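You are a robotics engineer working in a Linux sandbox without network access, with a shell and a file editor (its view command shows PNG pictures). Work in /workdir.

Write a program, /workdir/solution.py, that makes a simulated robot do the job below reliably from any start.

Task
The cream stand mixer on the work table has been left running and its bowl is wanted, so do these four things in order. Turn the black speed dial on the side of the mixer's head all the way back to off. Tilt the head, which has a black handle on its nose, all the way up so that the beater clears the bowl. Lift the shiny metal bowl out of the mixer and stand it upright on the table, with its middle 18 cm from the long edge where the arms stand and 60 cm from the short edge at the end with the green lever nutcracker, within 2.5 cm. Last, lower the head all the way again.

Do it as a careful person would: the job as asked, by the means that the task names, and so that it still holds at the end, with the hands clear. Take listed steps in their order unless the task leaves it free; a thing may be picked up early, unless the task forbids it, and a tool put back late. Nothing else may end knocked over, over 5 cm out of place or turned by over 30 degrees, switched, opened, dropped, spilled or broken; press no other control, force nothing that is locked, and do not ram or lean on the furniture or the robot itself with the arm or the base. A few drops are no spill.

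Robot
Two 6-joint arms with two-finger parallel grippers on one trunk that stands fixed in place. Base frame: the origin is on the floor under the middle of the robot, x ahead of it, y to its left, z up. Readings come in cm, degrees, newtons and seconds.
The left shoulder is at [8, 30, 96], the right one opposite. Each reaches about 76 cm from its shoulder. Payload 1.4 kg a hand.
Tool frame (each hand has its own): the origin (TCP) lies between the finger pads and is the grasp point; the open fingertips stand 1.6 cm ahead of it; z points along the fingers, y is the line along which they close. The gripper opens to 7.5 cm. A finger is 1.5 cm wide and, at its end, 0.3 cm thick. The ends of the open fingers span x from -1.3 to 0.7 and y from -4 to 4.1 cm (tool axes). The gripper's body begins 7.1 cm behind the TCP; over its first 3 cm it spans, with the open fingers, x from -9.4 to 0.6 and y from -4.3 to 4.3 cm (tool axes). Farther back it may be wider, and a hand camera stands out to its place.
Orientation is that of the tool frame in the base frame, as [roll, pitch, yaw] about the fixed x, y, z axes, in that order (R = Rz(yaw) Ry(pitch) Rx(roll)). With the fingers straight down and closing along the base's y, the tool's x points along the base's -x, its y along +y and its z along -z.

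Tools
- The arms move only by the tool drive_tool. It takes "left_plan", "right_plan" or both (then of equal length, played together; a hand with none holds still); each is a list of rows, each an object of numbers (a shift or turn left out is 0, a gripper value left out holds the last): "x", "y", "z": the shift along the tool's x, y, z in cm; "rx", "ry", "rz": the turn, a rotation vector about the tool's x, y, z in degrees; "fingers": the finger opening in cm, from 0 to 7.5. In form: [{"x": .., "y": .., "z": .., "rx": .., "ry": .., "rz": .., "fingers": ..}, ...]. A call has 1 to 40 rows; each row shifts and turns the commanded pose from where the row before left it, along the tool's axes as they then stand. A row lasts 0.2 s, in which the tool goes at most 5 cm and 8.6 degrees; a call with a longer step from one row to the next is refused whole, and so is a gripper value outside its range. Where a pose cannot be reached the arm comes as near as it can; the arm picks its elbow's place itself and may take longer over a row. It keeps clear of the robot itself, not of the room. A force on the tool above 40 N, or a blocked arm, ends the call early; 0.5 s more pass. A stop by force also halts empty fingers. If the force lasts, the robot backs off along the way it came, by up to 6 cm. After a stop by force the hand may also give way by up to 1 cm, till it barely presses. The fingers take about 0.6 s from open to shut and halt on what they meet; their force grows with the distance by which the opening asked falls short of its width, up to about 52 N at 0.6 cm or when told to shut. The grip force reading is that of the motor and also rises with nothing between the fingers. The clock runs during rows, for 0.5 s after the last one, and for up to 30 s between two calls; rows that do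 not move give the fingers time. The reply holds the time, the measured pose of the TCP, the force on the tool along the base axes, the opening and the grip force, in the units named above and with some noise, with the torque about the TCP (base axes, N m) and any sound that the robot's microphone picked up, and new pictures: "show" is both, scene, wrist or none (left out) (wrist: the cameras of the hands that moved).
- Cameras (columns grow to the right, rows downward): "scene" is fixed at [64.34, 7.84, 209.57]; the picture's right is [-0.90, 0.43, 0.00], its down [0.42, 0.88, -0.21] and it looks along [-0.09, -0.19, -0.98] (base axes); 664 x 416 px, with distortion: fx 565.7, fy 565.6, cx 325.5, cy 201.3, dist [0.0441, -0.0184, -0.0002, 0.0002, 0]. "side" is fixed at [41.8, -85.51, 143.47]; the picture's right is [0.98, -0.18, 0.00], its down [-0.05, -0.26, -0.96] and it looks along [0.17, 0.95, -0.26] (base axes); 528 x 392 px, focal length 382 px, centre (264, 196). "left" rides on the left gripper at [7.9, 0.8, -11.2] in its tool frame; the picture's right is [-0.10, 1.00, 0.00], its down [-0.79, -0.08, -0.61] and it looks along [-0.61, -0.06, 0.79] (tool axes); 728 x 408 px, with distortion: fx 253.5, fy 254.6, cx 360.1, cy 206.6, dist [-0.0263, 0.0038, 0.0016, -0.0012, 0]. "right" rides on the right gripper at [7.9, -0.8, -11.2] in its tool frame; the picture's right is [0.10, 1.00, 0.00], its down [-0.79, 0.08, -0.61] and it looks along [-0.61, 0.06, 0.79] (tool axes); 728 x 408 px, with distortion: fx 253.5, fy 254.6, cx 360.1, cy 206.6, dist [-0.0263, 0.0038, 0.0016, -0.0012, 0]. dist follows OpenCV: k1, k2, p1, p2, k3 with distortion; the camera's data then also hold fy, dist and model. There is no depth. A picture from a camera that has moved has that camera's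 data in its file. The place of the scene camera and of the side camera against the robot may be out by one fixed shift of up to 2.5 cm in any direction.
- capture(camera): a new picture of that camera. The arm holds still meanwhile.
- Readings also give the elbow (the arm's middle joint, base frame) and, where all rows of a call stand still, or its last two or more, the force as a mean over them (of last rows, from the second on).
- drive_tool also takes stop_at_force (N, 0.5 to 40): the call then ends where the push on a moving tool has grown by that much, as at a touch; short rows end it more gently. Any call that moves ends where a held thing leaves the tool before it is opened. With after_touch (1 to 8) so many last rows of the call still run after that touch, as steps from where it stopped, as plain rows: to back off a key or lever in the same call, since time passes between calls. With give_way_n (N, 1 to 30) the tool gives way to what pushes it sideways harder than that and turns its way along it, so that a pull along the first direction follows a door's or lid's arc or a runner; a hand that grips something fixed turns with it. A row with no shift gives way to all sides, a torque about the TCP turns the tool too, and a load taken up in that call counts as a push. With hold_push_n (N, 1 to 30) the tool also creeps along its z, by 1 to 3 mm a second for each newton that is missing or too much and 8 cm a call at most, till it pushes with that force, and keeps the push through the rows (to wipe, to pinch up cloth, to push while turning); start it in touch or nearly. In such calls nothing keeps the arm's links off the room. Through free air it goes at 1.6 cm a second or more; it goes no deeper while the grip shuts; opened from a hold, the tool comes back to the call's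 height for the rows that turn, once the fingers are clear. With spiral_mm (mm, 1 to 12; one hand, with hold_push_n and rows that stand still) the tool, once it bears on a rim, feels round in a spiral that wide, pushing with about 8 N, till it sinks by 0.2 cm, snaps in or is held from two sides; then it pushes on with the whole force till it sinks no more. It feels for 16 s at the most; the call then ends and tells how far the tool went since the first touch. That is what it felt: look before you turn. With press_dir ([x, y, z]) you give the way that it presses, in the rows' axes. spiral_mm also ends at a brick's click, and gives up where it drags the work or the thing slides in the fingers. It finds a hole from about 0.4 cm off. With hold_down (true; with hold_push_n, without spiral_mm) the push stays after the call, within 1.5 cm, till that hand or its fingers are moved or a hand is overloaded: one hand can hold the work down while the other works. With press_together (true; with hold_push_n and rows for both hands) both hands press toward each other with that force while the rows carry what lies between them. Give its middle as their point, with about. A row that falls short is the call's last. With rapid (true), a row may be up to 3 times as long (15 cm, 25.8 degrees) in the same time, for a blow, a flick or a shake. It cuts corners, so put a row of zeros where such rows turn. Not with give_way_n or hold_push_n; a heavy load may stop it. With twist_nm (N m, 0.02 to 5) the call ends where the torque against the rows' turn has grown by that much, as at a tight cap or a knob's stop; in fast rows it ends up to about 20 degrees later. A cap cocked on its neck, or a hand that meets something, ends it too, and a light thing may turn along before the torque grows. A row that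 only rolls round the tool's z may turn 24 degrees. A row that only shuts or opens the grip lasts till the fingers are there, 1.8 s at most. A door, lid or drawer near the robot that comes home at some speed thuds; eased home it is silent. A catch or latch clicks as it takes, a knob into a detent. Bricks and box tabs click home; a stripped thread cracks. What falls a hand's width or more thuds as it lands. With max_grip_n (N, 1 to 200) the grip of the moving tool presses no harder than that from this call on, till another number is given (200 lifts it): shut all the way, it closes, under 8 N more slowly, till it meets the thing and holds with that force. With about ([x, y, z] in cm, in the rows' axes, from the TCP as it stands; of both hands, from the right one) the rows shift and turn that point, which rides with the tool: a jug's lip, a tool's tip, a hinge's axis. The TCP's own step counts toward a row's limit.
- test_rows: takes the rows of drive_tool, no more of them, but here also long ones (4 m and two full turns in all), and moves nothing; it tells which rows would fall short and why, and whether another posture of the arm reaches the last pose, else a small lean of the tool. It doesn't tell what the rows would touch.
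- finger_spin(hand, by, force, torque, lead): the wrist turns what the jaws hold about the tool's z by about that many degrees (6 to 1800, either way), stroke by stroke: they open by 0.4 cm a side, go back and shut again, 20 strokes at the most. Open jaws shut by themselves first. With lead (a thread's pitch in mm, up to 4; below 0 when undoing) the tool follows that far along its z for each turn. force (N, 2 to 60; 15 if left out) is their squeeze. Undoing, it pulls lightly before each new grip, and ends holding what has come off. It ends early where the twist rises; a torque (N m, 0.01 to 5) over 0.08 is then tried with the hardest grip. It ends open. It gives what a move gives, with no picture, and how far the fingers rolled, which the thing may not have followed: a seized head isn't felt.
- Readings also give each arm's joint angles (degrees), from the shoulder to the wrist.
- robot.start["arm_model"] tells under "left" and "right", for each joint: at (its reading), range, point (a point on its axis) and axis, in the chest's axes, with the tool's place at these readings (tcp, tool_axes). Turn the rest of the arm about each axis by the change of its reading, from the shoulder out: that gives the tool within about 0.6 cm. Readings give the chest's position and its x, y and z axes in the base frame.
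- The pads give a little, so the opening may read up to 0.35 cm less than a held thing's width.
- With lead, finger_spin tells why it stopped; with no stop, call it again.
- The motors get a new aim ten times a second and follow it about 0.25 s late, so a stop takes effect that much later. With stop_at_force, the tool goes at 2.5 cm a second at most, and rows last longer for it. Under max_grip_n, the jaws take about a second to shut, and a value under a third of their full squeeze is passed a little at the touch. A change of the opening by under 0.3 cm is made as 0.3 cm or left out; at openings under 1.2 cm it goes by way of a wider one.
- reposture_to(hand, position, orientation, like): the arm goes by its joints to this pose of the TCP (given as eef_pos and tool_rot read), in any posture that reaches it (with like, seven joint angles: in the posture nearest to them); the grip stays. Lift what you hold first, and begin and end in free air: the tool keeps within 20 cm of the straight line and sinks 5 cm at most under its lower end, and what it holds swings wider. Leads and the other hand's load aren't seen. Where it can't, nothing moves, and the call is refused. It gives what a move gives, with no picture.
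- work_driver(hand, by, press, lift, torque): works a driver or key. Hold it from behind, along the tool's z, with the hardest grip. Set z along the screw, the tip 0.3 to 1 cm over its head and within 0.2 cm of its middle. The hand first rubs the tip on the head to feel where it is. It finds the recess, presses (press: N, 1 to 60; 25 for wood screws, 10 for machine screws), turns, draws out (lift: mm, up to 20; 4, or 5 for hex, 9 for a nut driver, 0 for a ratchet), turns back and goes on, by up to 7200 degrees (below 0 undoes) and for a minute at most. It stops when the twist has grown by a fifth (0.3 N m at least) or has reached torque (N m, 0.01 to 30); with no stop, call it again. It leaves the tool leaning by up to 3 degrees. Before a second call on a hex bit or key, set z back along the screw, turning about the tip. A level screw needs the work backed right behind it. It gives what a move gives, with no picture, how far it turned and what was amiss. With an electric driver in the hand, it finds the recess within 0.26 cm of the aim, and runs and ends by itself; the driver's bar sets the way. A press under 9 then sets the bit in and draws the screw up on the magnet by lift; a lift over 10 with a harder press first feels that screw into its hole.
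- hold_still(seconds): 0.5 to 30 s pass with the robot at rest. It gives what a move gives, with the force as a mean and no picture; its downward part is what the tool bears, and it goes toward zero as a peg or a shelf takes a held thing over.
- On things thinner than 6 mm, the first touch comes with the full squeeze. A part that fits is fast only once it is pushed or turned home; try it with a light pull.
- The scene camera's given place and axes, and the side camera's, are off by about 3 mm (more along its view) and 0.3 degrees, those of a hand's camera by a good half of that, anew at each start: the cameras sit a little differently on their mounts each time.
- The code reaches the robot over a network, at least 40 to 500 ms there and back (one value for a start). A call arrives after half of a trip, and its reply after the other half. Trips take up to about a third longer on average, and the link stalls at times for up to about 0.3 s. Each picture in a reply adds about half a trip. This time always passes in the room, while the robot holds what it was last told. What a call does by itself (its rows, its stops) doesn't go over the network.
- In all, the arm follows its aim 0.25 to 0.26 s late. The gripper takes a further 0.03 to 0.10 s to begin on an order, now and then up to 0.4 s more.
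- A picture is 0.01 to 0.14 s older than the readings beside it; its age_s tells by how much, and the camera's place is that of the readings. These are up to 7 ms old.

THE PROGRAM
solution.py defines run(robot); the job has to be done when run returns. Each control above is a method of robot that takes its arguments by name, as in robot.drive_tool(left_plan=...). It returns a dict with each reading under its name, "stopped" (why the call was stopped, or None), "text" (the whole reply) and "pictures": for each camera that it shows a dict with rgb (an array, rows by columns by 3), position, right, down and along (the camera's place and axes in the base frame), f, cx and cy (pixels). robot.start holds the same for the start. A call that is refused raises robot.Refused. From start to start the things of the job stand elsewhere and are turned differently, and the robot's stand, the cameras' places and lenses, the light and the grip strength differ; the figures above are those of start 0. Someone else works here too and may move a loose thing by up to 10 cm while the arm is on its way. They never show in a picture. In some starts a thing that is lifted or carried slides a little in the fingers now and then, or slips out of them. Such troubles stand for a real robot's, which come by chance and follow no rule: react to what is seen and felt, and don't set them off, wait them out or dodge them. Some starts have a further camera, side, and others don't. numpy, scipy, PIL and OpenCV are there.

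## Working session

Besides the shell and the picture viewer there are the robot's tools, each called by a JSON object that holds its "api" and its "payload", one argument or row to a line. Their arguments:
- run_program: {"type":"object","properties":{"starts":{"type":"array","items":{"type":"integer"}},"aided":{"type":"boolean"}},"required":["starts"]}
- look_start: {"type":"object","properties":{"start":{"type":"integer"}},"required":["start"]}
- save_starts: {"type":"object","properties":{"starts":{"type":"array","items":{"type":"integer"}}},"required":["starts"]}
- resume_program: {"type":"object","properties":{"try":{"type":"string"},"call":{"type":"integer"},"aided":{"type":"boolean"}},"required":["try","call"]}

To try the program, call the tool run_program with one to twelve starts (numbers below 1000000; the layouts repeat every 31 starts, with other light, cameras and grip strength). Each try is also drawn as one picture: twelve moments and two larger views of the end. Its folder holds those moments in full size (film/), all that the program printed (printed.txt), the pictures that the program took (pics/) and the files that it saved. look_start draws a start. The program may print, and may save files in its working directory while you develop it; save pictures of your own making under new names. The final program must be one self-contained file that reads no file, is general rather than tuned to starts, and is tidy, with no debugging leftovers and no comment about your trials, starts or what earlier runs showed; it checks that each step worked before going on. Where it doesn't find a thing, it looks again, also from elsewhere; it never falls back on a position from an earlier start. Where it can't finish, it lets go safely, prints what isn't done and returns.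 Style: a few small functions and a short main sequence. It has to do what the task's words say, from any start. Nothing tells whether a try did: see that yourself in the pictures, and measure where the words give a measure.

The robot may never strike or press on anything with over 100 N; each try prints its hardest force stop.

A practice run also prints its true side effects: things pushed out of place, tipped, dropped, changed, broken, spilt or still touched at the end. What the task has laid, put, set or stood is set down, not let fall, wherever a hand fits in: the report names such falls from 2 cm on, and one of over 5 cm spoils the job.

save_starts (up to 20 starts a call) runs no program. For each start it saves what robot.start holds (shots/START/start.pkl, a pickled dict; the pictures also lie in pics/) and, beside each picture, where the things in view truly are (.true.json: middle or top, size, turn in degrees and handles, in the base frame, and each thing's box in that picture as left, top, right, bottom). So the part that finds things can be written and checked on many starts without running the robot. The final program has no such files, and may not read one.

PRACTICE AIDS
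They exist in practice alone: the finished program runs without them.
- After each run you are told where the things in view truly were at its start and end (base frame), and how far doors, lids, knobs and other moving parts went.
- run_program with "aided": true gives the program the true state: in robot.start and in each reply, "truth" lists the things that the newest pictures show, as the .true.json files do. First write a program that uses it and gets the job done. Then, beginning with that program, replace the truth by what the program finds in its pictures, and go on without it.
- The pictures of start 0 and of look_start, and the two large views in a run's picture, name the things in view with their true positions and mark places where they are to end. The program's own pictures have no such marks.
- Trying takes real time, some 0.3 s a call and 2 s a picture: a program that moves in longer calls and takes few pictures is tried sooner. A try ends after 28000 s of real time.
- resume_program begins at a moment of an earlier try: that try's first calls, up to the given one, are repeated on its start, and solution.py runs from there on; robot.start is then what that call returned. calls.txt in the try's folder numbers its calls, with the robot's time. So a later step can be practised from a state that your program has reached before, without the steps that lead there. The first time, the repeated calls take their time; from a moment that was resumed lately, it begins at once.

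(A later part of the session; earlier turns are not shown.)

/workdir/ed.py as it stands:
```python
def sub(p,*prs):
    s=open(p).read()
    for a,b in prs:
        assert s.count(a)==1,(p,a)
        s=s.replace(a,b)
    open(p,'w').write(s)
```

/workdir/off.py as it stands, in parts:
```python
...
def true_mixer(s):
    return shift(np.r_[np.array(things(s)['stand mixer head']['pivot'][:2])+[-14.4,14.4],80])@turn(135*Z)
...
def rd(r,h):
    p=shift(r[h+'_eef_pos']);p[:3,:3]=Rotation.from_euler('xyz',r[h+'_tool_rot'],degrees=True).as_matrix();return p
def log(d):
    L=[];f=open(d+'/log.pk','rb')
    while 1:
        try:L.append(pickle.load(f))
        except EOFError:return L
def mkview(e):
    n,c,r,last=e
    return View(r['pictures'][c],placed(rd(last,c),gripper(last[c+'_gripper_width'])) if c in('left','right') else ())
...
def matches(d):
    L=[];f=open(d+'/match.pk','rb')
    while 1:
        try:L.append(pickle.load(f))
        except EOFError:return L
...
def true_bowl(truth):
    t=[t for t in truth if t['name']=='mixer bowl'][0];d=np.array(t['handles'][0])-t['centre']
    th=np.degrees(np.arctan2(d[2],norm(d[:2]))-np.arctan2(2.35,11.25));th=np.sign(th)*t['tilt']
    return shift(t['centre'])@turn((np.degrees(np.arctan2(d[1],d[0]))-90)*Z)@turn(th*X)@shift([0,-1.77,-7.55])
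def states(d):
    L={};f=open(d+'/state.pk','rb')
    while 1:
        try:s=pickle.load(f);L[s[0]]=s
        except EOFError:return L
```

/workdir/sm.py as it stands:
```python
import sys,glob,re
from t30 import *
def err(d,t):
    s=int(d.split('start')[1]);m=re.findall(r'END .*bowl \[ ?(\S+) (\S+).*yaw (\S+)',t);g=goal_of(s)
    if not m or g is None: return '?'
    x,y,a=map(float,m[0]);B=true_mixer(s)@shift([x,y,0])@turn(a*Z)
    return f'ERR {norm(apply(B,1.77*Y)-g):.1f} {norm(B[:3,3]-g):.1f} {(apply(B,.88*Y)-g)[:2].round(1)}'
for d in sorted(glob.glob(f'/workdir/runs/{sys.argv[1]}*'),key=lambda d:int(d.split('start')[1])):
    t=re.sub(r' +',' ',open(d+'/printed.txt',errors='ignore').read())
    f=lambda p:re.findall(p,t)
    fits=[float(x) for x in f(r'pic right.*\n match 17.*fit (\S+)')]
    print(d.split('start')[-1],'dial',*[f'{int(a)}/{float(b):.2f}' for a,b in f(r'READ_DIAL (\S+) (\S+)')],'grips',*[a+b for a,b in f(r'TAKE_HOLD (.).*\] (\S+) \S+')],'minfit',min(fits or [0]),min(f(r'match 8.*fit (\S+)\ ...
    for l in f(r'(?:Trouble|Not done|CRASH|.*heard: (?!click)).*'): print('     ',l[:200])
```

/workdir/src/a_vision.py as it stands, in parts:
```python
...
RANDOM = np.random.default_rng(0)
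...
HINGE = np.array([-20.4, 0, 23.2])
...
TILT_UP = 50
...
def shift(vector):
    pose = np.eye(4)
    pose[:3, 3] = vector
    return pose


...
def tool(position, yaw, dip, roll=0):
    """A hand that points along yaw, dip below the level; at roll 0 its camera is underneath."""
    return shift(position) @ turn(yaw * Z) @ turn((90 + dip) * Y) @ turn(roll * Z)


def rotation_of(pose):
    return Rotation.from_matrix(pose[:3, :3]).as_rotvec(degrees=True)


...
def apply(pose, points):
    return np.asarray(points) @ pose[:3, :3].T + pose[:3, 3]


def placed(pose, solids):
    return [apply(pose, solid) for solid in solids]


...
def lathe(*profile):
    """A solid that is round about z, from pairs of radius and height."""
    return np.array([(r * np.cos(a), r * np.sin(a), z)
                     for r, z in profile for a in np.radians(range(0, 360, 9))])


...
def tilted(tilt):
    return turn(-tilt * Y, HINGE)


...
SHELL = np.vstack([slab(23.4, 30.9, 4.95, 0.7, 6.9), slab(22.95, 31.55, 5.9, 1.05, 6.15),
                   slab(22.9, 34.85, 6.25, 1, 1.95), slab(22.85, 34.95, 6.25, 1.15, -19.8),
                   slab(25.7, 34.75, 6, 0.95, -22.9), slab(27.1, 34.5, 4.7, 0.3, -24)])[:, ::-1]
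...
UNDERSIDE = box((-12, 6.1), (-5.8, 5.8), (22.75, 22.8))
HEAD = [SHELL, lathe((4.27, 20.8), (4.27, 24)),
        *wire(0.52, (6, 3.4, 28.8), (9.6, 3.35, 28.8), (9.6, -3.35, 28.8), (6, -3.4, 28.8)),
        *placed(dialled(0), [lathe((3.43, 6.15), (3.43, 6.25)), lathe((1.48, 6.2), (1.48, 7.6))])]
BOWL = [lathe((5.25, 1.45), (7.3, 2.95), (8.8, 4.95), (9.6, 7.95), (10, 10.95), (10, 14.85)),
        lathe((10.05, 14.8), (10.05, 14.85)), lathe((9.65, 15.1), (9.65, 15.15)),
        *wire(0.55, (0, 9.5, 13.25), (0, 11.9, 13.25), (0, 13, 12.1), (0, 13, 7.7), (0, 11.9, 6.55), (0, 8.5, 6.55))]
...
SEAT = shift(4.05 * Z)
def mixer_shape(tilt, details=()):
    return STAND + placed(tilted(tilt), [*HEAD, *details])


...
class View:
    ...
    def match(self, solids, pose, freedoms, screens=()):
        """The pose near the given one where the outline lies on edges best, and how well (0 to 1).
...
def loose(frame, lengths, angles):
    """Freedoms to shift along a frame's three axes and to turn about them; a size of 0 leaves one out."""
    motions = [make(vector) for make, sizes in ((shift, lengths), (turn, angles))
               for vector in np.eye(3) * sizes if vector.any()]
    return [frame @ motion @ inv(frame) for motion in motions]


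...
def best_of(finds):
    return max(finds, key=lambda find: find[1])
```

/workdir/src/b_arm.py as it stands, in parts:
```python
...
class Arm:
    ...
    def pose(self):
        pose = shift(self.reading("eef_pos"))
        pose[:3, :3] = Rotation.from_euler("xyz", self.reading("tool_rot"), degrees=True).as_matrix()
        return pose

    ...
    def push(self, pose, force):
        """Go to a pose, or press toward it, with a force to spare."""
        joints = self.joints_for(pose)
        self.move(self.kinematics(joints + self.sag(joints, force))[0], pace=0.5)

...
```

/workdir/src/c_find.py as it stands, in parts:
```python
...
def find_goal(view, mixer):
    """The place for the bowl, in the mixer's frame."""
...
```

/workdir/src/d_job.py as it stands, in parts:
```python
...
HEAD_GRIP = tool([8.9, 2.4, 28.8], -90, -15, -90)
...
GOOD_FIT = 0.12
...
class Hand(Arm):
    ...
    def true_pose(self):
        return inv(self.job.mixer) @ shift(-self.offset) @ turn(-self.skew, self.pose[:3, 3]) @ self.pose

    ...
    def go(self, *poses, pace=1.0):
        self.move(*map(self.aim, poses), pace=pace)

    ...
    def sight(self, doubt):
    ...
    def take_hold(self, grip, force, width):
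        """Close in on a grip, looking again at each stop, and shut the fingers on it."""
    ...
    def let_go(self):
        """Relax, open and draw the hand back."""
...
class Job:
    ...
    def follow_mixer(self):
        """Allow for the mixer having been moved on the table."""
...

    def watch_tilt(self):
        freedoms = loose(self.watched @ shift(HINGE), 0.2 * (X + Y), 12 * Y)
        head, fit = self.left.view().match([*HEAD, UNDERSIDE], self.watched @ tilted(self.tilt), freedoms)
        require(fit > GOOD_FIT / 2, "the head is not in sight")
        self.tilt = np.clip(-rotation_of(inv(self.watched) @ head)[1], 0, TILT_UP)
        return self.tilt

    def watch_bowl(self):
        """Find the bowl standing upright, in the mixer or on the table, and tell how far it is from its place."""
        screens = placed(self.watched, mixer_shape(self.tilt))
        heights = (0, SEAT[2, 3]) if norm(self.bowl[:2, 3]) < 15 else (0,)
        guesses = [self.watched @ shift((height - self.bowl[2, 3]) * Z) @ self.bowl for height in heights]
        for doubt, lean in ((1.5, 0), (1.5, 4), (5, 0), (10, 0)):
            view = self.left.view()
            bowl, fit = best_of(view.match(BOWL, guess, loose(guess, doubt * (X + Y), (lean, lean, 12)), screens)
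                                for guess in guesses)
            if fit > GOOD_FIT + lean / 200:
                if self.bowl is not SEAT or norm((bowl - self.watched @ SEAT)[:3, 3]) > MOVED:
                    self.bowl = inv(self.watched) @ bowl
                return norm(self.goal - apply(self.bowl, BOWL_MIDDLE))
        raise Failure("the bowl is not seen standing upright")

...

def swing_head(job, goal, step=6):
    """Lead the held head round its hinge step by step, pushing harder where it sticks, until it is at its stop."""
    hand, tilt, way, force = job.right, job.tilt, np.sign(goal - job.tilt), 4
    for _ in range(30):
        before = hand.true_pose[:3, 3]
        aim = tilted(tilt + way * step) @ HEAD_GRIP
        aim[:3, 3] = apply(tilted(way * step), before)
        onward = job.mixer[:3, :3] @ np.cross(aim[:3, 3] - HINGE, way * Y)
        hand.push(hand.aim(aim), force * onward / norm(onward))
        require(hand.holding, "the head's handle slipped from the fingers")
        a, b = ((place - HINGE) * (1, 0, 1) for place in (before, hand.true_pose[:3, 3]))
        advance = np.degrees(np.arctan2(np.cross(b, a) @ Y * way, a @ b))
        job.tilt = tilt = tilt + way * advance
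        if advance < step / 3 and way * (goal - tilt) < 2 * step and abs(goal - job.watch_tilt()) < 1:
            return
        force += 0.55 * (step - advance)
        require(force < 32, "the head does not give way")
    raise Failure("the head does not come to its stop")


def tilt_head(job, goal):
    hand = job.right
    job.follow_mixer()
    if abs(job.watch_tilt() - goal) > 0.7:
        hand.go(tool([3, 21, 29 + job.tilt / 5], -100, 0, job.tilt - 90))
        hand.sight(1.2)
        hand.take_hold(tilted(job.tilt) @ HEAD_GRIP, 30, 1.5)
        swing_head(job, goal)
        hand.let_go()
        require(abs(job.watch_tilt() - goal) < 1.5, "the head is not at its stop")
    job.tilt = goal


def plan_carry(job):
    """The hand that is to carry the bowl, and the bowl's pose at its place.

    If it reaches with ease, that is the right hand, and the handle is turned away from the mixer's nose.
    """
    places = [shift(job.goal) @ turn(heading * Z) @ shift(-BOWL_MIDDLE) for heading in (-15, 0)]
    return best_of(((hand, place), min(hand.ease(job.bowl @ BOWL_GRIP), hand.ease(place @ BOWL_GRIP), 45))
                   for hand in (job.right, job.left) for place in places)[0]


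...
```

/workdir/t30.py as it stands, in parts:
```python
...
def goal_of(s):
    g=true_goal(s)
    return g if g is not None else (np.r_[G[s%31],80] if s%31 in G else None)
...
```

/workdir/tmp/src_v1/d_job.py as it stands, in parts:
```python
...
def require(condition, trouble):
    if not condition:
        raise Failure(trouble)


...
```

```bash
cd /workdir && cat > t39.py <<'E'
from t30 import *
def one(d):
    lg={e[0]:e for e in log(d)};ms=matches(d);v=mkview(lg[ms[1][0]]);m0=ms[0][5];guess=shift((80-m0[2,3])*Z)@m0
    sc=max(norm((m[5]-m[2])[:3,3]) for m in [m for m in ms[1:] if lg[m[0]][1]=='scene'][:10])
    S=states(d);lead=max((s[2][0][0]-rd(s[2][0][4],'right'))[2,3] for n,s in S.items() if n<56)
    W,fit=v.match(mixer_shape(0)+placed(SEAT,BOWL),guess,loose(shift(v.pose[:3,3]),(1.5,1.5,.15),3))
    hm=[m for m in ms if lg[m[0]][1]=='left' and len(m[1][0])==len(SHELL) and np.allclose(m[1][0],SHELL) and lg[m[0]][3]['right_gripper_width']>5]
    T=[]
    for m in (hm[1],hm[3]):
        v=mkview(lg[m[0]]);W2=W@shift([*RANDOM.normal(0,.25,2),0]);T.append([])
        for g in range(0,51,10):
            h,f=v.match([*HEAD,UNDERSIDE],W2@tilted(g),loose(W2@shift(HINGE),.2*(X+Y),2.5*Y))
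            T[-1].append((-rotation_of(inv(W2)@h)[1],f))
    return d[-12:],sc,lead,np.array(T)
if __name__=='__main__':
    R=Pool(2).map(one,sorted(glob.glob('runs/02[678]_*')));pickle.dump(R,open('tmp/t39.pk','wb'))
    for d,sc,lead,T in R:
        o=[]
        for t,A,own in ((50,T[0],-1),(0,T[1],0)):
            bad=A[abs(A[:,0]-t)>2.6];o+=[A[own],bad[bad[:,1].argmax()]]
        print(d,round(sc,1),round(lead),*o)
E
export OMP_NUM_THREADS=1 OPENBLAS_NUM_THREADS=1; time python3 t39.py
```

```text
/026_start25 0.2 13 [51.22  0.2 ] [28.67  0.11] [0.07 0.31] [12.97  0.09]
/026_start28 0.1 13 [51.59  0.19] [29.09  0.11] [0.01 0.28] [13.04  0.12]
/026_start29 0.1 12 [51.06  0.22] [-9.77  0.09] [-0.    0.32] [13.03  0.11]
/026_start30 0.1 12 [51.1   0.19] [-9.77  0.1 ] [0.12 0.3 ] [12.4   0.09]
/026_start31 0.1 11 [51.51  0.26] [29.12  0.13] [0.02 0.32] [13.03  0.11]
/026_start32 0.5 13 [51.7   0.23] [28.94  0.13] [-0.01  0.28] [13.08  0.11]
/026_start34 0.1 12 [51.21  0.24] [29.01  0.12] [0.04 0.35] [12.24  0.13]
/026_start35 0.1 12 [50.94  0.24] [28.8   0.13] [-0.01  0.36] [12.74  0.15]
/026_start37 0.1 11 [50.94  0.23] [-0.76  0.12] [-0.    0.33] [12.66  0.15]
/026_start38 0.1 13 [51.79  0.21] [29.06  0.12] [0.1  0.28] [13.13  0.11]
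/026_start40 0.1 12 [51.3   0.21] [28.66  0.14] [0.02 0.28] [12.95  0.13]
/026_start41 0.1 11 [50.71  0.21] [29.12  0.14] [0.   0.33] [12.05  0.13]
/027_start42 0.6 12 [51.85  0.18] [0.54 0.12] [0.12 0.27] [13.17  0.13]
/027_start43 0.1 11 [50.63  0.24] [-9.58  0.14] [0.03 0.33] [12.19  0.11]
/027_start44 0.1 12 [50.8   0.24] [-0.59  0.14] [0.06 0.33] [12.13  0.1 ]
/027_start45 0.2 12 [52.08  0.2 ] [0.51 0.14] [0.01 0.29] [12.64  0.13]
/027_start46 0.1 11 [51.47  0.2 ] [0.07 0.14] [-0.11  0.34] [12.91  0.14]
/027_start47 0.1 13 [51.46  0.18] [0.53 0.13] [0.02 0.31] [12.44  0.11]
/027_start48 0.1 13 [51.11  0.18] [-10.01   0.15] [0.07 0.3 ] [12.48  0.09]
/027_start49 0.1 11 [50.76  0.23] [28.81  0.15] [-0.02  0.31] [12.56  0.13]
/027_start52 0.1 8 [51.29  0.22] [-0.97  0.12] [-0.06  0.33] [12.67  0.14]
/027_start58 0.1 11 [51.55  0.26] [-10.3    0.13] [-0.    0.31] [12.7   0.13]
/027_start67 0.1 14 [51.46  0.18] [7.51 0.11] [0.07 0.24] [53.93  0.08]
/027_start70 0.1 10 [51.18  0.23] [29.09  0.11] [0.15 0.33] [12.92  0.1 ]
/028_start40 2.9 11 [51.65  0.21] [28.9   0.14] [0.04 0.26] [13.08  0.12]
/028_start42 0.2 12 [51.5  0.2] [28.54  0.13] [0.1  0.29] [12.97  0.13]
/028_start50 0.1 9 [51.19  0.22] [-0.55  0.12] [0.06 0.32] [12.66  0.15]
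/028_start51 0.1 12 [50.97  0.21] [0.06 0.15] [-0.    0.34] [12.8  0.1]
/028_start53 0.1 10 [51.11  0.26] [-10.     0.15] [0.15 0.34] [12.48  0.13]
/028_start54 0.1 12 [51.29  0.18] [-10.05   0.14] [0.06 0.29] [12.67  0.11]
/028_start55 0.1 10 [51.8  0.2] [-10.57   0.15] [0.13 0.27] [12.63  0.1 ]
/028_start56 0.1 10 [51.28  0.19] [27.68  0.12] [-0.02  0.27] [13.06  0.09]
/028_start57 0.1 12 [50.83  0.23] [-10.27   0.13] [0.03 0.32] [12.99  0.13]
/028_start59 0.1 13 [51.36  0.21] [11.69  0.1 ] [0.13 0.29] [13.14  0.1 ]
/028_start62 0.1 11 [51.59  0.2 ] [0.08 0.14] [0.2  0.32] [12.77  0.14]
/028_start98 0.1 12 [52.29  0.17] [32.03  0.12] [0.2  0.27] [27.25  0.1 ]
real	5m20.353s
user	8m30.579s
sys	0m37.554s
```

```bash
cd /workdir && python3 - <<'E'
from ed import sub
s=open('src/d_job.py').read()
a=s.index("    def watch_tilt(self):");b=s.index("    def watch_bowl")
s=s[:a]+'''    def watch_tilt(self):
        """Find the head's tilt, with a slight preference for the one that it was left at."""
        view, freedoms, finds = self.left.view(), loose(self.watched @ shift(HINGE), 0.2 * (X + Y), 2.5 * Y), []
        for guess in range(0, TILT_UP + 1, 10):
            head, fit = view.match([*HEAD, UNDERSIDE], self.watched @ tilted(guess), freedoms)
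            tilt = np.clip(-rotation_of(inv(self.watched) @ head)[1], 0, TILT_UP)
            finds.append((tilt, fit - abs(tilt - self.tilt) / 1000))
        tilt, fit = best_of(finds)
        require(fit > GOOD_FIT, "the head is not in sight")
        self.tilt = tilt
        return tilt

'''+s[b:]
a=s.index("def swing_head(");b=s.index("def plan_carry")
s=s[:a]+'''def swing_head(job, goal, step=6):
    """Lead the held head round its hinge step by step, pushing harder where it sticks, until it meets its stop."""
    hand, way, force, stalls = job.right, np.sign(goal - job.tilt), 4, 0
    while not stalls or way * (goal - job.tilt) > 3.5 * stalls:
        require(force < (26 if way > 0 else 14), "the head does not give way")
        before = hand.true_pose[:3, 3]
        aim = tilted(job.tilt + way * step) @ HEAD_GRIP
        aim[:3, 3] = apply(tilted(way * step), before)
        onward = job.mixer[:3, :3] @ np.cross(aim[:3, 3] - HINGE, way * Y)
        hand.push(hand.aim(aim), force * onward / norm(onward))
        a, b = ((place - HINGE) * (1, 0, 1) for place in (before, hand.true_pose[:3, 3]))
        advance = np.degrees(np.arctan2(np.cross(b, a) @ Y * way, a @ b))
        job.tilt += way * advance
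        require(hand.holding and way * (job.tilt - goal) < 2 * step, "the head's handle slipped from the fingers")
        force += 0.55 * (step - advance)
        stalls = stalls + 1 if advance < step / 3 else 0


def tilt_head(job, goal):
    hand = job.right
    job.follow_mixer()
    if abs(job.watch_tilt() - goal) > 1.2:
        hand.go(tool([3, 21, 29 + job.tilt / 5], -100, 0, job.tilt - 90))
        hand.sight(1.2)
        hand.take_hold(tilted(job.tilt) @ HEAD_GRIP, 30, 1.5)
        swing_head(job, goal)
        hand.let_go()
        require(abs(job.watch_tilt() - goal) <= 1.2, "the head is not at its stop")


'''+s[b:]
open('src/d_job.py','w').write(s)
sub('sm.py',("\\nWATCH')","\\nWATCH_BOWL')"))
E
python3 sm.py 028 | grep -av Trouble | sed -E 's/ miss.*//'; for s in 40 42 50 51 98; do ./pr.sh 028_start$s | grep -a "match 15" | sed 's/.*fit//' | head -14| tr -d '\n'; echo; done
```

```text
40 dial 58/0.86 0/0.86 grips r3.17 r1.64 r0.79 r1.54 r1.78 r1.69 r1.72 r1.72 r1.72 r1.7 r1.72 minfit 0.146 0.195
      Not done: lower the head; see that the bowl is still in its place
42 dial 56/0.86 -1/0.77 grips r3.16 r1.71 r0.78 r1.61 minfit 0.199 0.187
50 dial 56/0.85 0/0.77 grips r3.17 r1.73 r0.77 r1.66 minfit 0.179 0.149
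51 dial 52/0.75 2/0.71 grips r3.17 r1.69 r0.78 r1.54 minfit 0.189 0.159
53 dial 56/0.86 0/0.78 grips r3.15 r1.65 r0.79 r1.53 minfit 0.162 0.194
54 dial 55/0.88 2/0.81 grips r3.17 r1.75 r0.79 r1.68 minfit 0.195 0.18
55 dial 57/0.85 3/0.80 grips r3.17 r1.67 r0.77 r1.64 minfit 0.185 0.12
56 dial 58/0.86 0/0.84 grips r3.15 r1.61 r0.81 r1.53 minfit 0.187 0.222
57 dial 58/0.87 0/0.75 grips r3.16 r1.68 r0.8 r1.68 minfit 0.187 0.164
59 dial 57/0.88 0/0.82 grips r3.17 r1.82 r0.79 r1.67 minfit 0.191 0.167
62 dial 56/0.83 1/0.76 grips r3.17 r1.65 r0.78 r1.42 minfit 0.173 0.187
98 dial 52/0.75 2/0.81 grips r3.16 r1.6 r0.76 r1.62 minfit 0.157 0.214
 0.378 0.381 0.379 0.382 0.271 0.27 0.28 0.279 0.213 0.212 0.208 0.206 0.209 0.209
 0.369 0.366 0.361 0.363 0.235 0.237 0.23 0.231 0.382 0.383
 0.346 0.346 0.346 0.347 0.252 0.249 0.252 0.253 0.352 0.356
 0.374 0.375 0.365 0.366 0.243 0.246 0.24 0.242 0.361 0.361
 0.441 0.445 0.449 0.448 0.363 0.366 0.383 0.381 0.47 0.468
```

```bash
cd /workdir && python3 sm.py 027 | grep -av Trouble | sed -E 's/ grips.*minfit//; s/ miss.*//' | tr '\n' ';'; echo; cat > t37.py <<'E'
from t30 import *
ring=lambda r,z:lathe((r,z-.05),(r,z))
def body(top): return lathe((5.25, 1.45), (7.3, 2.95), (8.8, 4.95), (9.6, 7.95), (10, 10.95), (10, top))
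V=[BOWL,[body(15.05),ring(10.25,15.05),ring(9.55,15.1),*BOWL[3:]]]
def one(d):
    s=int(d.split('start')[1]);M=true_mixer(s)
    lg={e[0]:e for e in log(d)};ms=matches(d);m0=ms[0][5];guess=shift((80-m0[2,3])*Z)@m0
    bm=[m for m in ms if len(m[1]) in(7,8) and len(m[1][0])==240];T=[]
    held=[m for m in bm if lg[m[0]][3]['right_gripper_width']<1.5][-1]
    for S in V:
        v=mkview(lg[ms[1][0]]);W,fit=v.match(mixer_shape(0)+placed(SEAT,S),guess,loose(shift(v.pose[:3,3]),(1.5,1.5,.15),3))
        ge=apply(M,find_goal(v,W))-goal_of(s);T.append([]);Bf=inv(M)@true_bowl(lg[bm[-2][0]][2]['truth'])
        for m,lean in ((bm[0],0),(held,0),(held,4),(bm[-2],0)):
            B=SEAT if m is bm[0] else Bf;v=mkview(lg[m[0]]);g=W@B@shift([*RANDOM.normal(0,.7,2),0])
            b,f=v.match(S,g,loose(g,(1.5,1.5,0),(lean,lean,12)),placed(W,mixer_shape(50)))
            T[-1].append([*((M@inv(W)@b-M@B)[:3,3]-ge*(m is not bm[0]))[:2],f])
    return np.array(T)
if __name__=='__main__':
    R=np.array(Pool(2).map(one,sorted(glob.glob('runs/02[678]_*'))))
    for j in (0,1):
      for i in range(4): print(j,i,R[:,j,i].mean(0),R[:,j,i].std(0),abs(R[:,j,i]).max(0),R[:,j,i,2].min().round(3))
E
export OMP_NUM_THREADS=1 OPENBLAS_NUM_THREADS=1; time python3 t37.py
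```

```text
42 dial 56/0.87 -1/0.79 0 0.199;43 dial 56/0.88 0/0.83 0 0.235;44 dial 53/0.72 4/0.70 0 0.178;45 dial 55/0.83 3/0.79 0 0.17;46 dial 57/0.88 1/0.77 0 0.158;47 dial 57/0.84 0/0.86 0 0.189;48 dial 57/0.87 -1/0.83 0 0.183;49 dial 55/0.85 1/0.80 0 0.168;52 dial 57/0.89 -1/0.78 0 0.178;58 dial 58/0.90 2/0.82 0 0.198;67 dial 58/0.86 0/0.82 0 0.209;70 dial 55/0.86 1/0.80 0 0.175;
0 0 [ 0.46 -0.52  0.2 ] [0.32 0.39 0.02] [1.17 1.32 0.25] 0.171
0 1 [ 0.29 -0.02  0.2 ] [0.49 0.26 0.04] [1.83 0.67 0.28] 0.112
0 2 [ 0.31 -0.09  0.23] [0.35 0.32 0.04] [1.7  0.75 0.3 ] 0.158
0 3 [ 0.03 -0.02  0.24] [0.21 0.22 0.04] [0.49 0.43 0.33] 0.159
1 0 [ 0.3  -0.3   0.22] [0.18 0.23 0.02] [0.77 0.69 0.27] 0.18
1 1 [ 0.23 -0.01  0.18] [0.5  0.27 0.04] [1.91 0.79 0.26] 0.107
1 2 [ 0.15 -0.    0.21] [0.35 0.33 0.03] [1.54 0.77 0.28] 0.167
1 3 [-0.05  0.    0.23] [0.19 0.24 0.03] [0.42 0.52 0.29] 0.17
real	5m59.569s
user	9m55.677s
sys	0m55.793s
```

```bash
cd /workdir && cat mk.sh && wc -l src/*.py && cat src/d_job.py
```

```text
#!/bin/bash
cat src/[a-z]_*.py "$@" > solution.py; python3 -c "import solution"
  237 src/a_vision.py
  112 src/b_arm.py
   52 src/c_find.py
  367 src/d_job.py
   76 src/dbg.py
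  844 total


# ---------------------------------------------------------------- hand and eye

DIAL_GRIP = tool(DIAL + 8.1 * Y, -90, 0, -30) @ shift(0.3 * X)
HEAD_GRIP = tool([8.9, 2.4, 28.8], -90, -15, -90)
BOWL_GRIP = tool([0, 11.3, 10.15], -90, 23)  # so deep that the bowl's wall rests on the fingertips
SLID_GRIP = tool([0, 12.5, 11.7], -90, 10)  # where the fingers come to rest if the handle slides
PARKED = tool([3, 25, 32], -95, 0, -60)
CLEAR = np.array([20, -15, 0])  # from here on the bowl is clear of the mixer's foot
HOVER = shift(2 * Z)
STANDOFF = shift(-11 * Z)
ROUND_NOSE = shift(10 * X + 5 * Z)
LOOKOUTS = [tool([31, 44, 112], -7, 61), tool([28, 36, 110], -14, 60), tool([33, 50, 110], -20, 60)]  # base frame
OPEN = 5.5
GOOD_FIT = 0.12
NEAR = 1.1  # this near to its place, the bowl is left alone
MOVED = 2.5  # this far from where it was last seen, it has been moved
BOWL_WEIGHT = 6.6
ATTEMPTS = 8


class Hand(Arm):
    """An arm that is led in the mixer's frame, allowing for the error of its readings."""

    def __init__(self, job, side):
        super().__init__(job.robot, side)
        self.job, self.close = job, False
        self.offset = self.skew = np.zeros(3)

    def aim(self, pose):
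        """The reading at which the hand truly has this pose."""
        pose = self.job.mixer @ pose
        return shift(self.offset) @ turn(self.skew, pose[:3, 3]) @ pose

    @property
    def true_pose(self):
        return inv(self.job.mixer) @ shift(-self.offset) @ turn(-self.skew, self.pose[:3, 3]) @ self.pose

    @property
    def holding(self):
        return self.opening > 0.4

    def go(self, *poses, pace=1.0):
        self.move(*map(self.aim, poses), pace=pace)

    def ease(self, pose):
        """How easily a pose is reached: the elbow's bend there, less a toll for falling short."""
        joints = self.joints_for(self.aim(pose))
        miss = inv(self.aim(pose)) @ self.kinematics(joints)[0]
        return joints[3] - 10 * norm(miss[:3, 3]) - 5 * norm(rotation_of(miss))

    def learn(self, seen):
        """Take the error of the readings from where the hand's camera sees the mixer."""
        true = self.job.mixer @ inv(seen) @ self.pose
        self.offset, self.skew = (self.pose - true)[:3, 3], rotation_of(self.pose @ inv(true))

    def sight(self, doubt):
        shape = mixer_shape(self.job.tilt) + placed(self.job.bowl, BOWL)
        for size in doubt * np.arange(1, 4):
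            view = self.view()
            seen, fit = view.match(shape, self.pose @ inv(self.true_pose), loose(view.pose, size, 2 * size))
            if fit > GOOD_FIT:
                self.learn(seen)
                return view, seen
        raise Failure(f"the {self.side} hand's camera does not see the work where it was expected")

    def take_hold(self, grip, force, width):
        """Close in on a grip, looking again at each stop, and shut the fingers on it."""
        self.go(grip @ STANDOFF)
        self.grip(OPEN)
        self.sight(1.2)
        self.close = True
        for distance in (5, 2):
            self.settle(self.aim(grip @ shift(-distance * Z)), 0.7)
            self.sight(0.5)
        self.settle(self.aim(grip), 0.25)
        self.grip(0, force)
        require(abs(self.opening - width) < 0.45, "the fingers missed their hold")

    def let_go(self):
        """Relax, open and draw the hand back."""
        if self.close:
            self.move(self.pose, pace=0.5)
            self.grip(OPEN)
            self.move(self.command @ shift(-10 * Z), pace=0.7)
            self.close = False


class Job:
    """What is known of the work. The left hand watches it from a lookout while the right one works.

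    No two cameras agree on where things are, so the mixer's pose is kept as the scene camera
    sees it and as the left hand's does, and all else is kept in the mixer's frame.
    """

    def __init__(self, robot):
        self.robot, self.lookouts = robot, cycle(LOOKOUTS)
        self.right, self.left = Hand(self, "right"), Hand(self, "left")
        self.mixer = self.watched = self.lookout = self.goal = self.carrier = None
        self.tilt, self.bowl = 0, SEAT

    @property
    def seated(self):
        return self.bowl[2, 3] > 3

    def overview(self):
        return View(self.robot.capture(camera="scene")["pictures"]["scene"])

    def follow_mixer(self):
        """Allow for the mixer having been moved on the table."""
        view, shape, screens = self.overview(), mixer_shape(self.tilt, VENTS), placed(self.mixer @ self.bowl, BOWL)
        mixer, fit = best_of(view.match(shape, self.mixer, sliding(self.mixer, doubt, 2 * doubt), screens)
                             for doubt in (1, 6))
        if fit > GOOD_FIT:
            motion = inv(self.mixer) @ mixer
            self.mixer, self.watched, self.goal = mixer, self.watched @ motion, apply(inv(motion), self.goal)
            if not self.seated:
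                self.bowl = inv(motion) @ self.bowl

    def look_out(self, shape, guess, doubt):
        """Bring the left hand to its lookout and find the mixer from there, trusting the camera's height."""
        self.left.grip(0)
        self.left.move(self.lookout)
        view = self.left.view()
        freedoms = loose(shift(view.pose[:3, 3]), (doubt, doubt, 0.15), 3)
        seen, fit = best_of(view.match(shape, shift((TABLE_HEIGHT - guess[2, 3]) * Z) @ guess, freedoms) for _ in range(3))
        require(fit > GOOD_FIT, "the left hand's camera does not see the mixer")
        self.watched = seen
        self.left.learn(seen)
        return view

    def watch_tilt(self):
        """Find the head's tilt, with a slight preference for the one that it was left at."""
        view, freedoms, finds = self.left.view(), loose(self.watched @ shift(HINGE), 0.2 * (X + Y), 2.5 * Y), []
        for guess in range(0, TILT_UP + 1, 10):
            head, fit = view.match([*HEAD, UNDERSIDE], self.watched @ tilted(guess), freedoms)
            tilt = np.clip(-rotation_of(inv(self.watched) @ head)[1], 0, TILT_UP)
            finds.append((tilt, fit - abs(tilt - self.tilt) / 1000))
        tilt, fit = best_of(finds)
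        require(fit > GOOD_FIT, "the head is not in sight")
        self.tilt = tilt
        return tilt

    def watch_bowl(self):
        """Find the bowl standing upright, in the mixer or on the table, and tell how far it is from its place."""
        screens = placed(self.watched, mixer_shape(self.tilt))
        heights = (0, SEAT[2, 3]) if norm(self.bowl[:2, 3]) < 15 else (0,)
        guesses = [self.watched @ shift((height - self.bowl[2, 3]) * Z) @ self.bowl for height in heights]
        for doubt, lean in ((1.5, 0), (1.5, 4), (5, 0), (10, 0)):
            view = self.left.view()
            bowl, fit = best_of(view.match(BOWL, guess, loose(guess, doubt * (X + Y), (lean, lean, 12)), screens)
                                for guess in guesses)
            if fit > GOOD_FIT + lean / 200:
                if self.bowl is not SEAT or norm((bowl - self.watched @ SEAT)[:3, 3]) > MOVED:
                    self.bowl = inv(self.watched) @ bowl
                return norm(self.goal - apply(self.bowl, BOWL_MIDDLE))
        raise Failure("the bowl is not seen standing upright")

    def stand_back(self):
        """Let go, and bring a hand that went for the bowl back to its post."""
        self.right.let_go()
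        self.left.let_go()
        if self.carrier:
            self.carrier.go(ROUND_NOSE @ self.bowl @ BOWL_GRIP @ STANDOFF)
            self.right.go(PARKED)
        if self.carrier is self.left:
            self.look_out(mixer_shape(self.tilt), self.watched, 0.15)
        self.carrier = None


# ---------------------------------------------------------------- the steps

def survey(job):
    """Find the mixer, and the bowl's place from the table's edges."""
    job.lookout = next(job.lookouts)
    job.left.move(job.lookout)
    job.right.move(tool([36, -38, 97], 0, 60))
    job.mixer, fit = find_mixer(job.overview())
    require(fit > GOOD_FIT, "the mixer is not in sight")
    view = job.look_out(mixer_shape(0) + placed(SEAT, BOWL), job.mixer, 1.5)
    job.goal = find_goal(view, job.watched)


def dial_angle(hand):
    """Read the dial, from another side if the first one does not show its pointer."""
    for distance, roll in ((16, -60), (14, -30), (18, -90)):
        hand.go(tool(DIAL + distance * Y, -90, 0, roll))
        angle, likeness = read_dial(*hand.sight(1.2))
        if likeness > 0.62:
            return angle
    raise Failure("the dial's pointer cannot be made out")


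def switch_off(job):
    """Turn the dial past off in a light grip, so that the fingers slide on it at its stop."""
    hand = job.right
    job.follow_mixer()
    hand.go(DIAL_GRIP @ shift(-13 * Z))
    hand.sight(1.5)
    angle = dial_angle(hand)
    if angle > 6:
        hand.take_hold(DIAL_GRIP, 20, 3.1)
        hand.go(*[turn(part * Y, DIAL) @ DIAL_GRIP for part in np.linspace(0, min(angle + 14, 80), 4)[1:]], pace=0.6)
        hand.let_go()
        require(dial_angle(hand) <= 6, "the dial is not at off")


def swing_head(job, goal, step=6):
    """Lead the held head round its hinge step by step, pushing harder where it sticks, until it meets its stop."""
    hand, way, force, stalls = job.right, np.sign(goal - job.tilt), 4, 0
    while not stalls or way * (goal - job.tilt) > 3.5 * stalls:
        require(force < (26 if way > 0 else 14), "the head does not give way")
        before = hand.true_pose[:3, 3]
        aim = tilted(job.tilt + way * step) @ HEAD_GRIP
        aim[:3, 3] = apply(tilted(way * step), before)
        onward = job.mixer[:3, :3] @ np.cross(aim[:3, 3] - HINGE, way * Y)
        hand.push(hand.aim(aim), force * onward / norm(onward))
        a, b = ((place - HINGE) * (1, 0, 1) for place in (before, hand.true_pose[:3, 3]))
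        advance = np.degrees(np.arctan2(np.cross(b, a) @ Y * way, a @ b))
        job.tilt += way * advance
        require(hand.holding and way * (job.tilt - goal) < 2 * step, "the head's handle slipped from the fingers")
        force += 0.55 * (step - advance)
        stalls = stalls + 1 if advance < step / 3 else 0


def tilt_head(job, goal):
    hand = job.right
    job.follow_mixer()
    if abs(job.watch_tilt() - goal) > 1.2:
        hand.go(tool([3, 21, 29 + job.tilt / 5], -100, 0, job.tilt - 90))
        hand.sight(1.2)
        hand.take_hold(tilted(job.tilt) @ HEAD_GRIP, 30, 1.5)
        swing_head(job, goal)
        hand.let_go()
        require(abs(job.watch_tilt() - goal) <= 1.2, "the head is not at its stop")


def plan_carry(job):
    """The hand that is to carry the bowl, and the bowl's pose at its place.

    If it reaches with ease, that is the right hand, and the handle is turned away from the mixer's nose.
    """
    places = [shift(job.goal) @ turn(heading * Z) @ shift(-BOWL_MIDDLE) for heading in (-15, 0)]
    return best_of(((hand, place), min(hand.ease(job.bowl @ BOWL_GRIP), hand.ease(place @ BOWL_GRIP), 45))
                   for hand in (job.right, job.left) for place in places)[0]


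def carry(job, bowl, tolerance=1.2):
    """Bring the held bowl to a pose in short stages; if it slides, the grip's width changes and the hand rises."""
    hand, start, width = job.carrier, job.bowl, job.carrier.opening
    way, swing = (bowl - start)[:3, 3], rotation_of(inv(start) @ bowl)
    for part in np.linspace(0, 1, int(norm(way) / 5) + 2)[1:]:
        job.bowl = shift(part * way) @ start @ turn(part * swing)
        aim = hand.aim(job.bowl @ BOWL_GRIP @ turn(-4 * Y))  # tipped up by as much as the hand droops
        for retry in range(3):
            miss = hand.lead(aim, retry, BOWL_WEIGHT, apply(inv(BOWL_GRIP), 7 * Z))
            require(abs(hand.opening - width) < 0.08 and miss[2] < 4, "the bowl slid in the fingers")
            if norm(miss) < tolerance:
                break


def set_down(job, bowl):
    """Bring the bowl over a place and let it sink until the arm no longer bears it."""
    carry(job, HOVER @ bowl, 0.6)
    job.bowl = bowl
    job.carrier.go(shift(-0.5 * Z) @ bowl @ BOWL_GRIP, pace=0.3)


def deliver(job, place):
    """Lift the held bowl, take it over the mixer's foot and set it down; correct its place before letting go."""
    hand, seated, way = job.carrier, job.seated, job.goal / norm(job.goal)
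    carry(job, HOVER @ job.bowl)
    if seated:
        carry(job, HOVER @ SEAT @ shift(19 * way + X + Y))
        carry(job, HOVER @ shift(22 * way + X + Y))
    carry(job, HOVER @ place)
    set_down(job, place)
    for _ in range(3):
        if hand is job.left or job.watch_bowl() < NEAR / 2:
            return
        hand.offset = hand.offset + job.mixer[:3, :3] @ (place - job.bowl)[:3, 3]
        set_down(job, place)


def draw_upright(job):
    """Stand a bowl that has slid in the fingers back on its seat, or on the table clear of the mixer.

    It has swung down onto the far edge of its foot, so the hand's height tells how far to draw it back.
    """
    hand, heading = job.carrier, turn(yaw_of(job.bowl) * Z)
    floor = SEAT[2, 3] if norm(job.bowl[:2, 3]) < 13 else 0
    if not floor and job.bowl[1, 3] > CLEAR[1]:
        hand.go(shift((CLEAR - job.bowl[:3, 3]) * (1, 1, 0)) @ hand.true_pose, pace=0.35)
    for _ in range(3):
        x, y, z = hand.true_pose[:3, 3]
        edge_ahead = np.sqrt(max(norm(SLID_GRIP[:3, 3] + FOOT_RADIUS * Y) ** 2 - (z - floor) ** 2, 25))
        y += FOOT_RADIUS - edge_ahead
        job.bowl = shift([-1, max(y, 0), floor] if floor else [max(job.bowl[0, 3], CLEAR[0]), y, 0]) @ heading
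        hand.push(hand.aim(job.bowl @ SLID_GRIP), -2 * Z)
        if hand.true_pose[2, 3] - floor < SLID_GRIP[2, 3] + 1:
            return


def find_bowl(job):
    """Tell how far the bowl is from its place; if it is not seen, look from elsewhere."""
    try:
        return job.watch_bowl()
    except Failure:
        job.lookout = next(job.lookouts)
        job.look_out(mixer_shape(job.tilt), job.watched, 0.7)
        return job.watch_bowl()


def grasp_bowl(job):
    """Take the bowl by its handle, if it still stands where it stood when the hand set out."""
    hand, stood = job.carrier, job.bowl
    hand.go(ROUND_NOSE @ stood @ BOWL_GRIP @ STANDOFF, stood @ BOWL_GRIP @ STANDOFF)
    if hand is job.right:
        job.watch_bowl()
    require(norm((job.bowl - stood)[:3, 3]) < MOVED, "the bowl has been moved")
    hand.take_hold(job.bowl @ BOWL_GRIP, 200, 0.85)


def move_bowl(job):
    """Bring the bowl to its place from wherever it stands."""
    job.right.go(PARKED)
    job.follow_mixer()
    if find_bowl(job) < NEAR:
        return
    job.carrier, place = plan_carry(job)
    grasp_bowl(job)
    try:
        deliver(job, place)
    except Failure:
        if job.carrier.holding:
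            draw_upright(job)
        raise
    job.stand_back()
    require(find_bowl(job) < NEAR, "the bowl is not at its place")


def attempt(job, step):
    """Try a step until it has worked, standing back after each mishap."""
    for _ in range(ATTEMPTS):
        try:
            job.stand_back()
            step(job)
            return True
        except (Failure, job.robot.Refused) as trouble:
            print("Trouble:", trouble)
    return False


def run(robot):
    job = Job(robot)
    steps = [("find the mixer and the bowl's place", survey),
             ("turn the dial to off", switch_off),
             ("tilt the head up", lambda job: tilt_head(job, TILT_UP)),
             ("stand the bowl on the table", move_bowl),
             ("lower the head", lambda job: tilt_head(job, 0)),
             ("see that the bowl is still in its place", move_bowl)]
    while steps and attempt(job, steps[0][1]):
        print("Done:", steps.pop(0)[0])
    if steps:
        attempt(job, Job.stand_back)
        print("Not done:", "; ".join(name for name, _ in steps))
```

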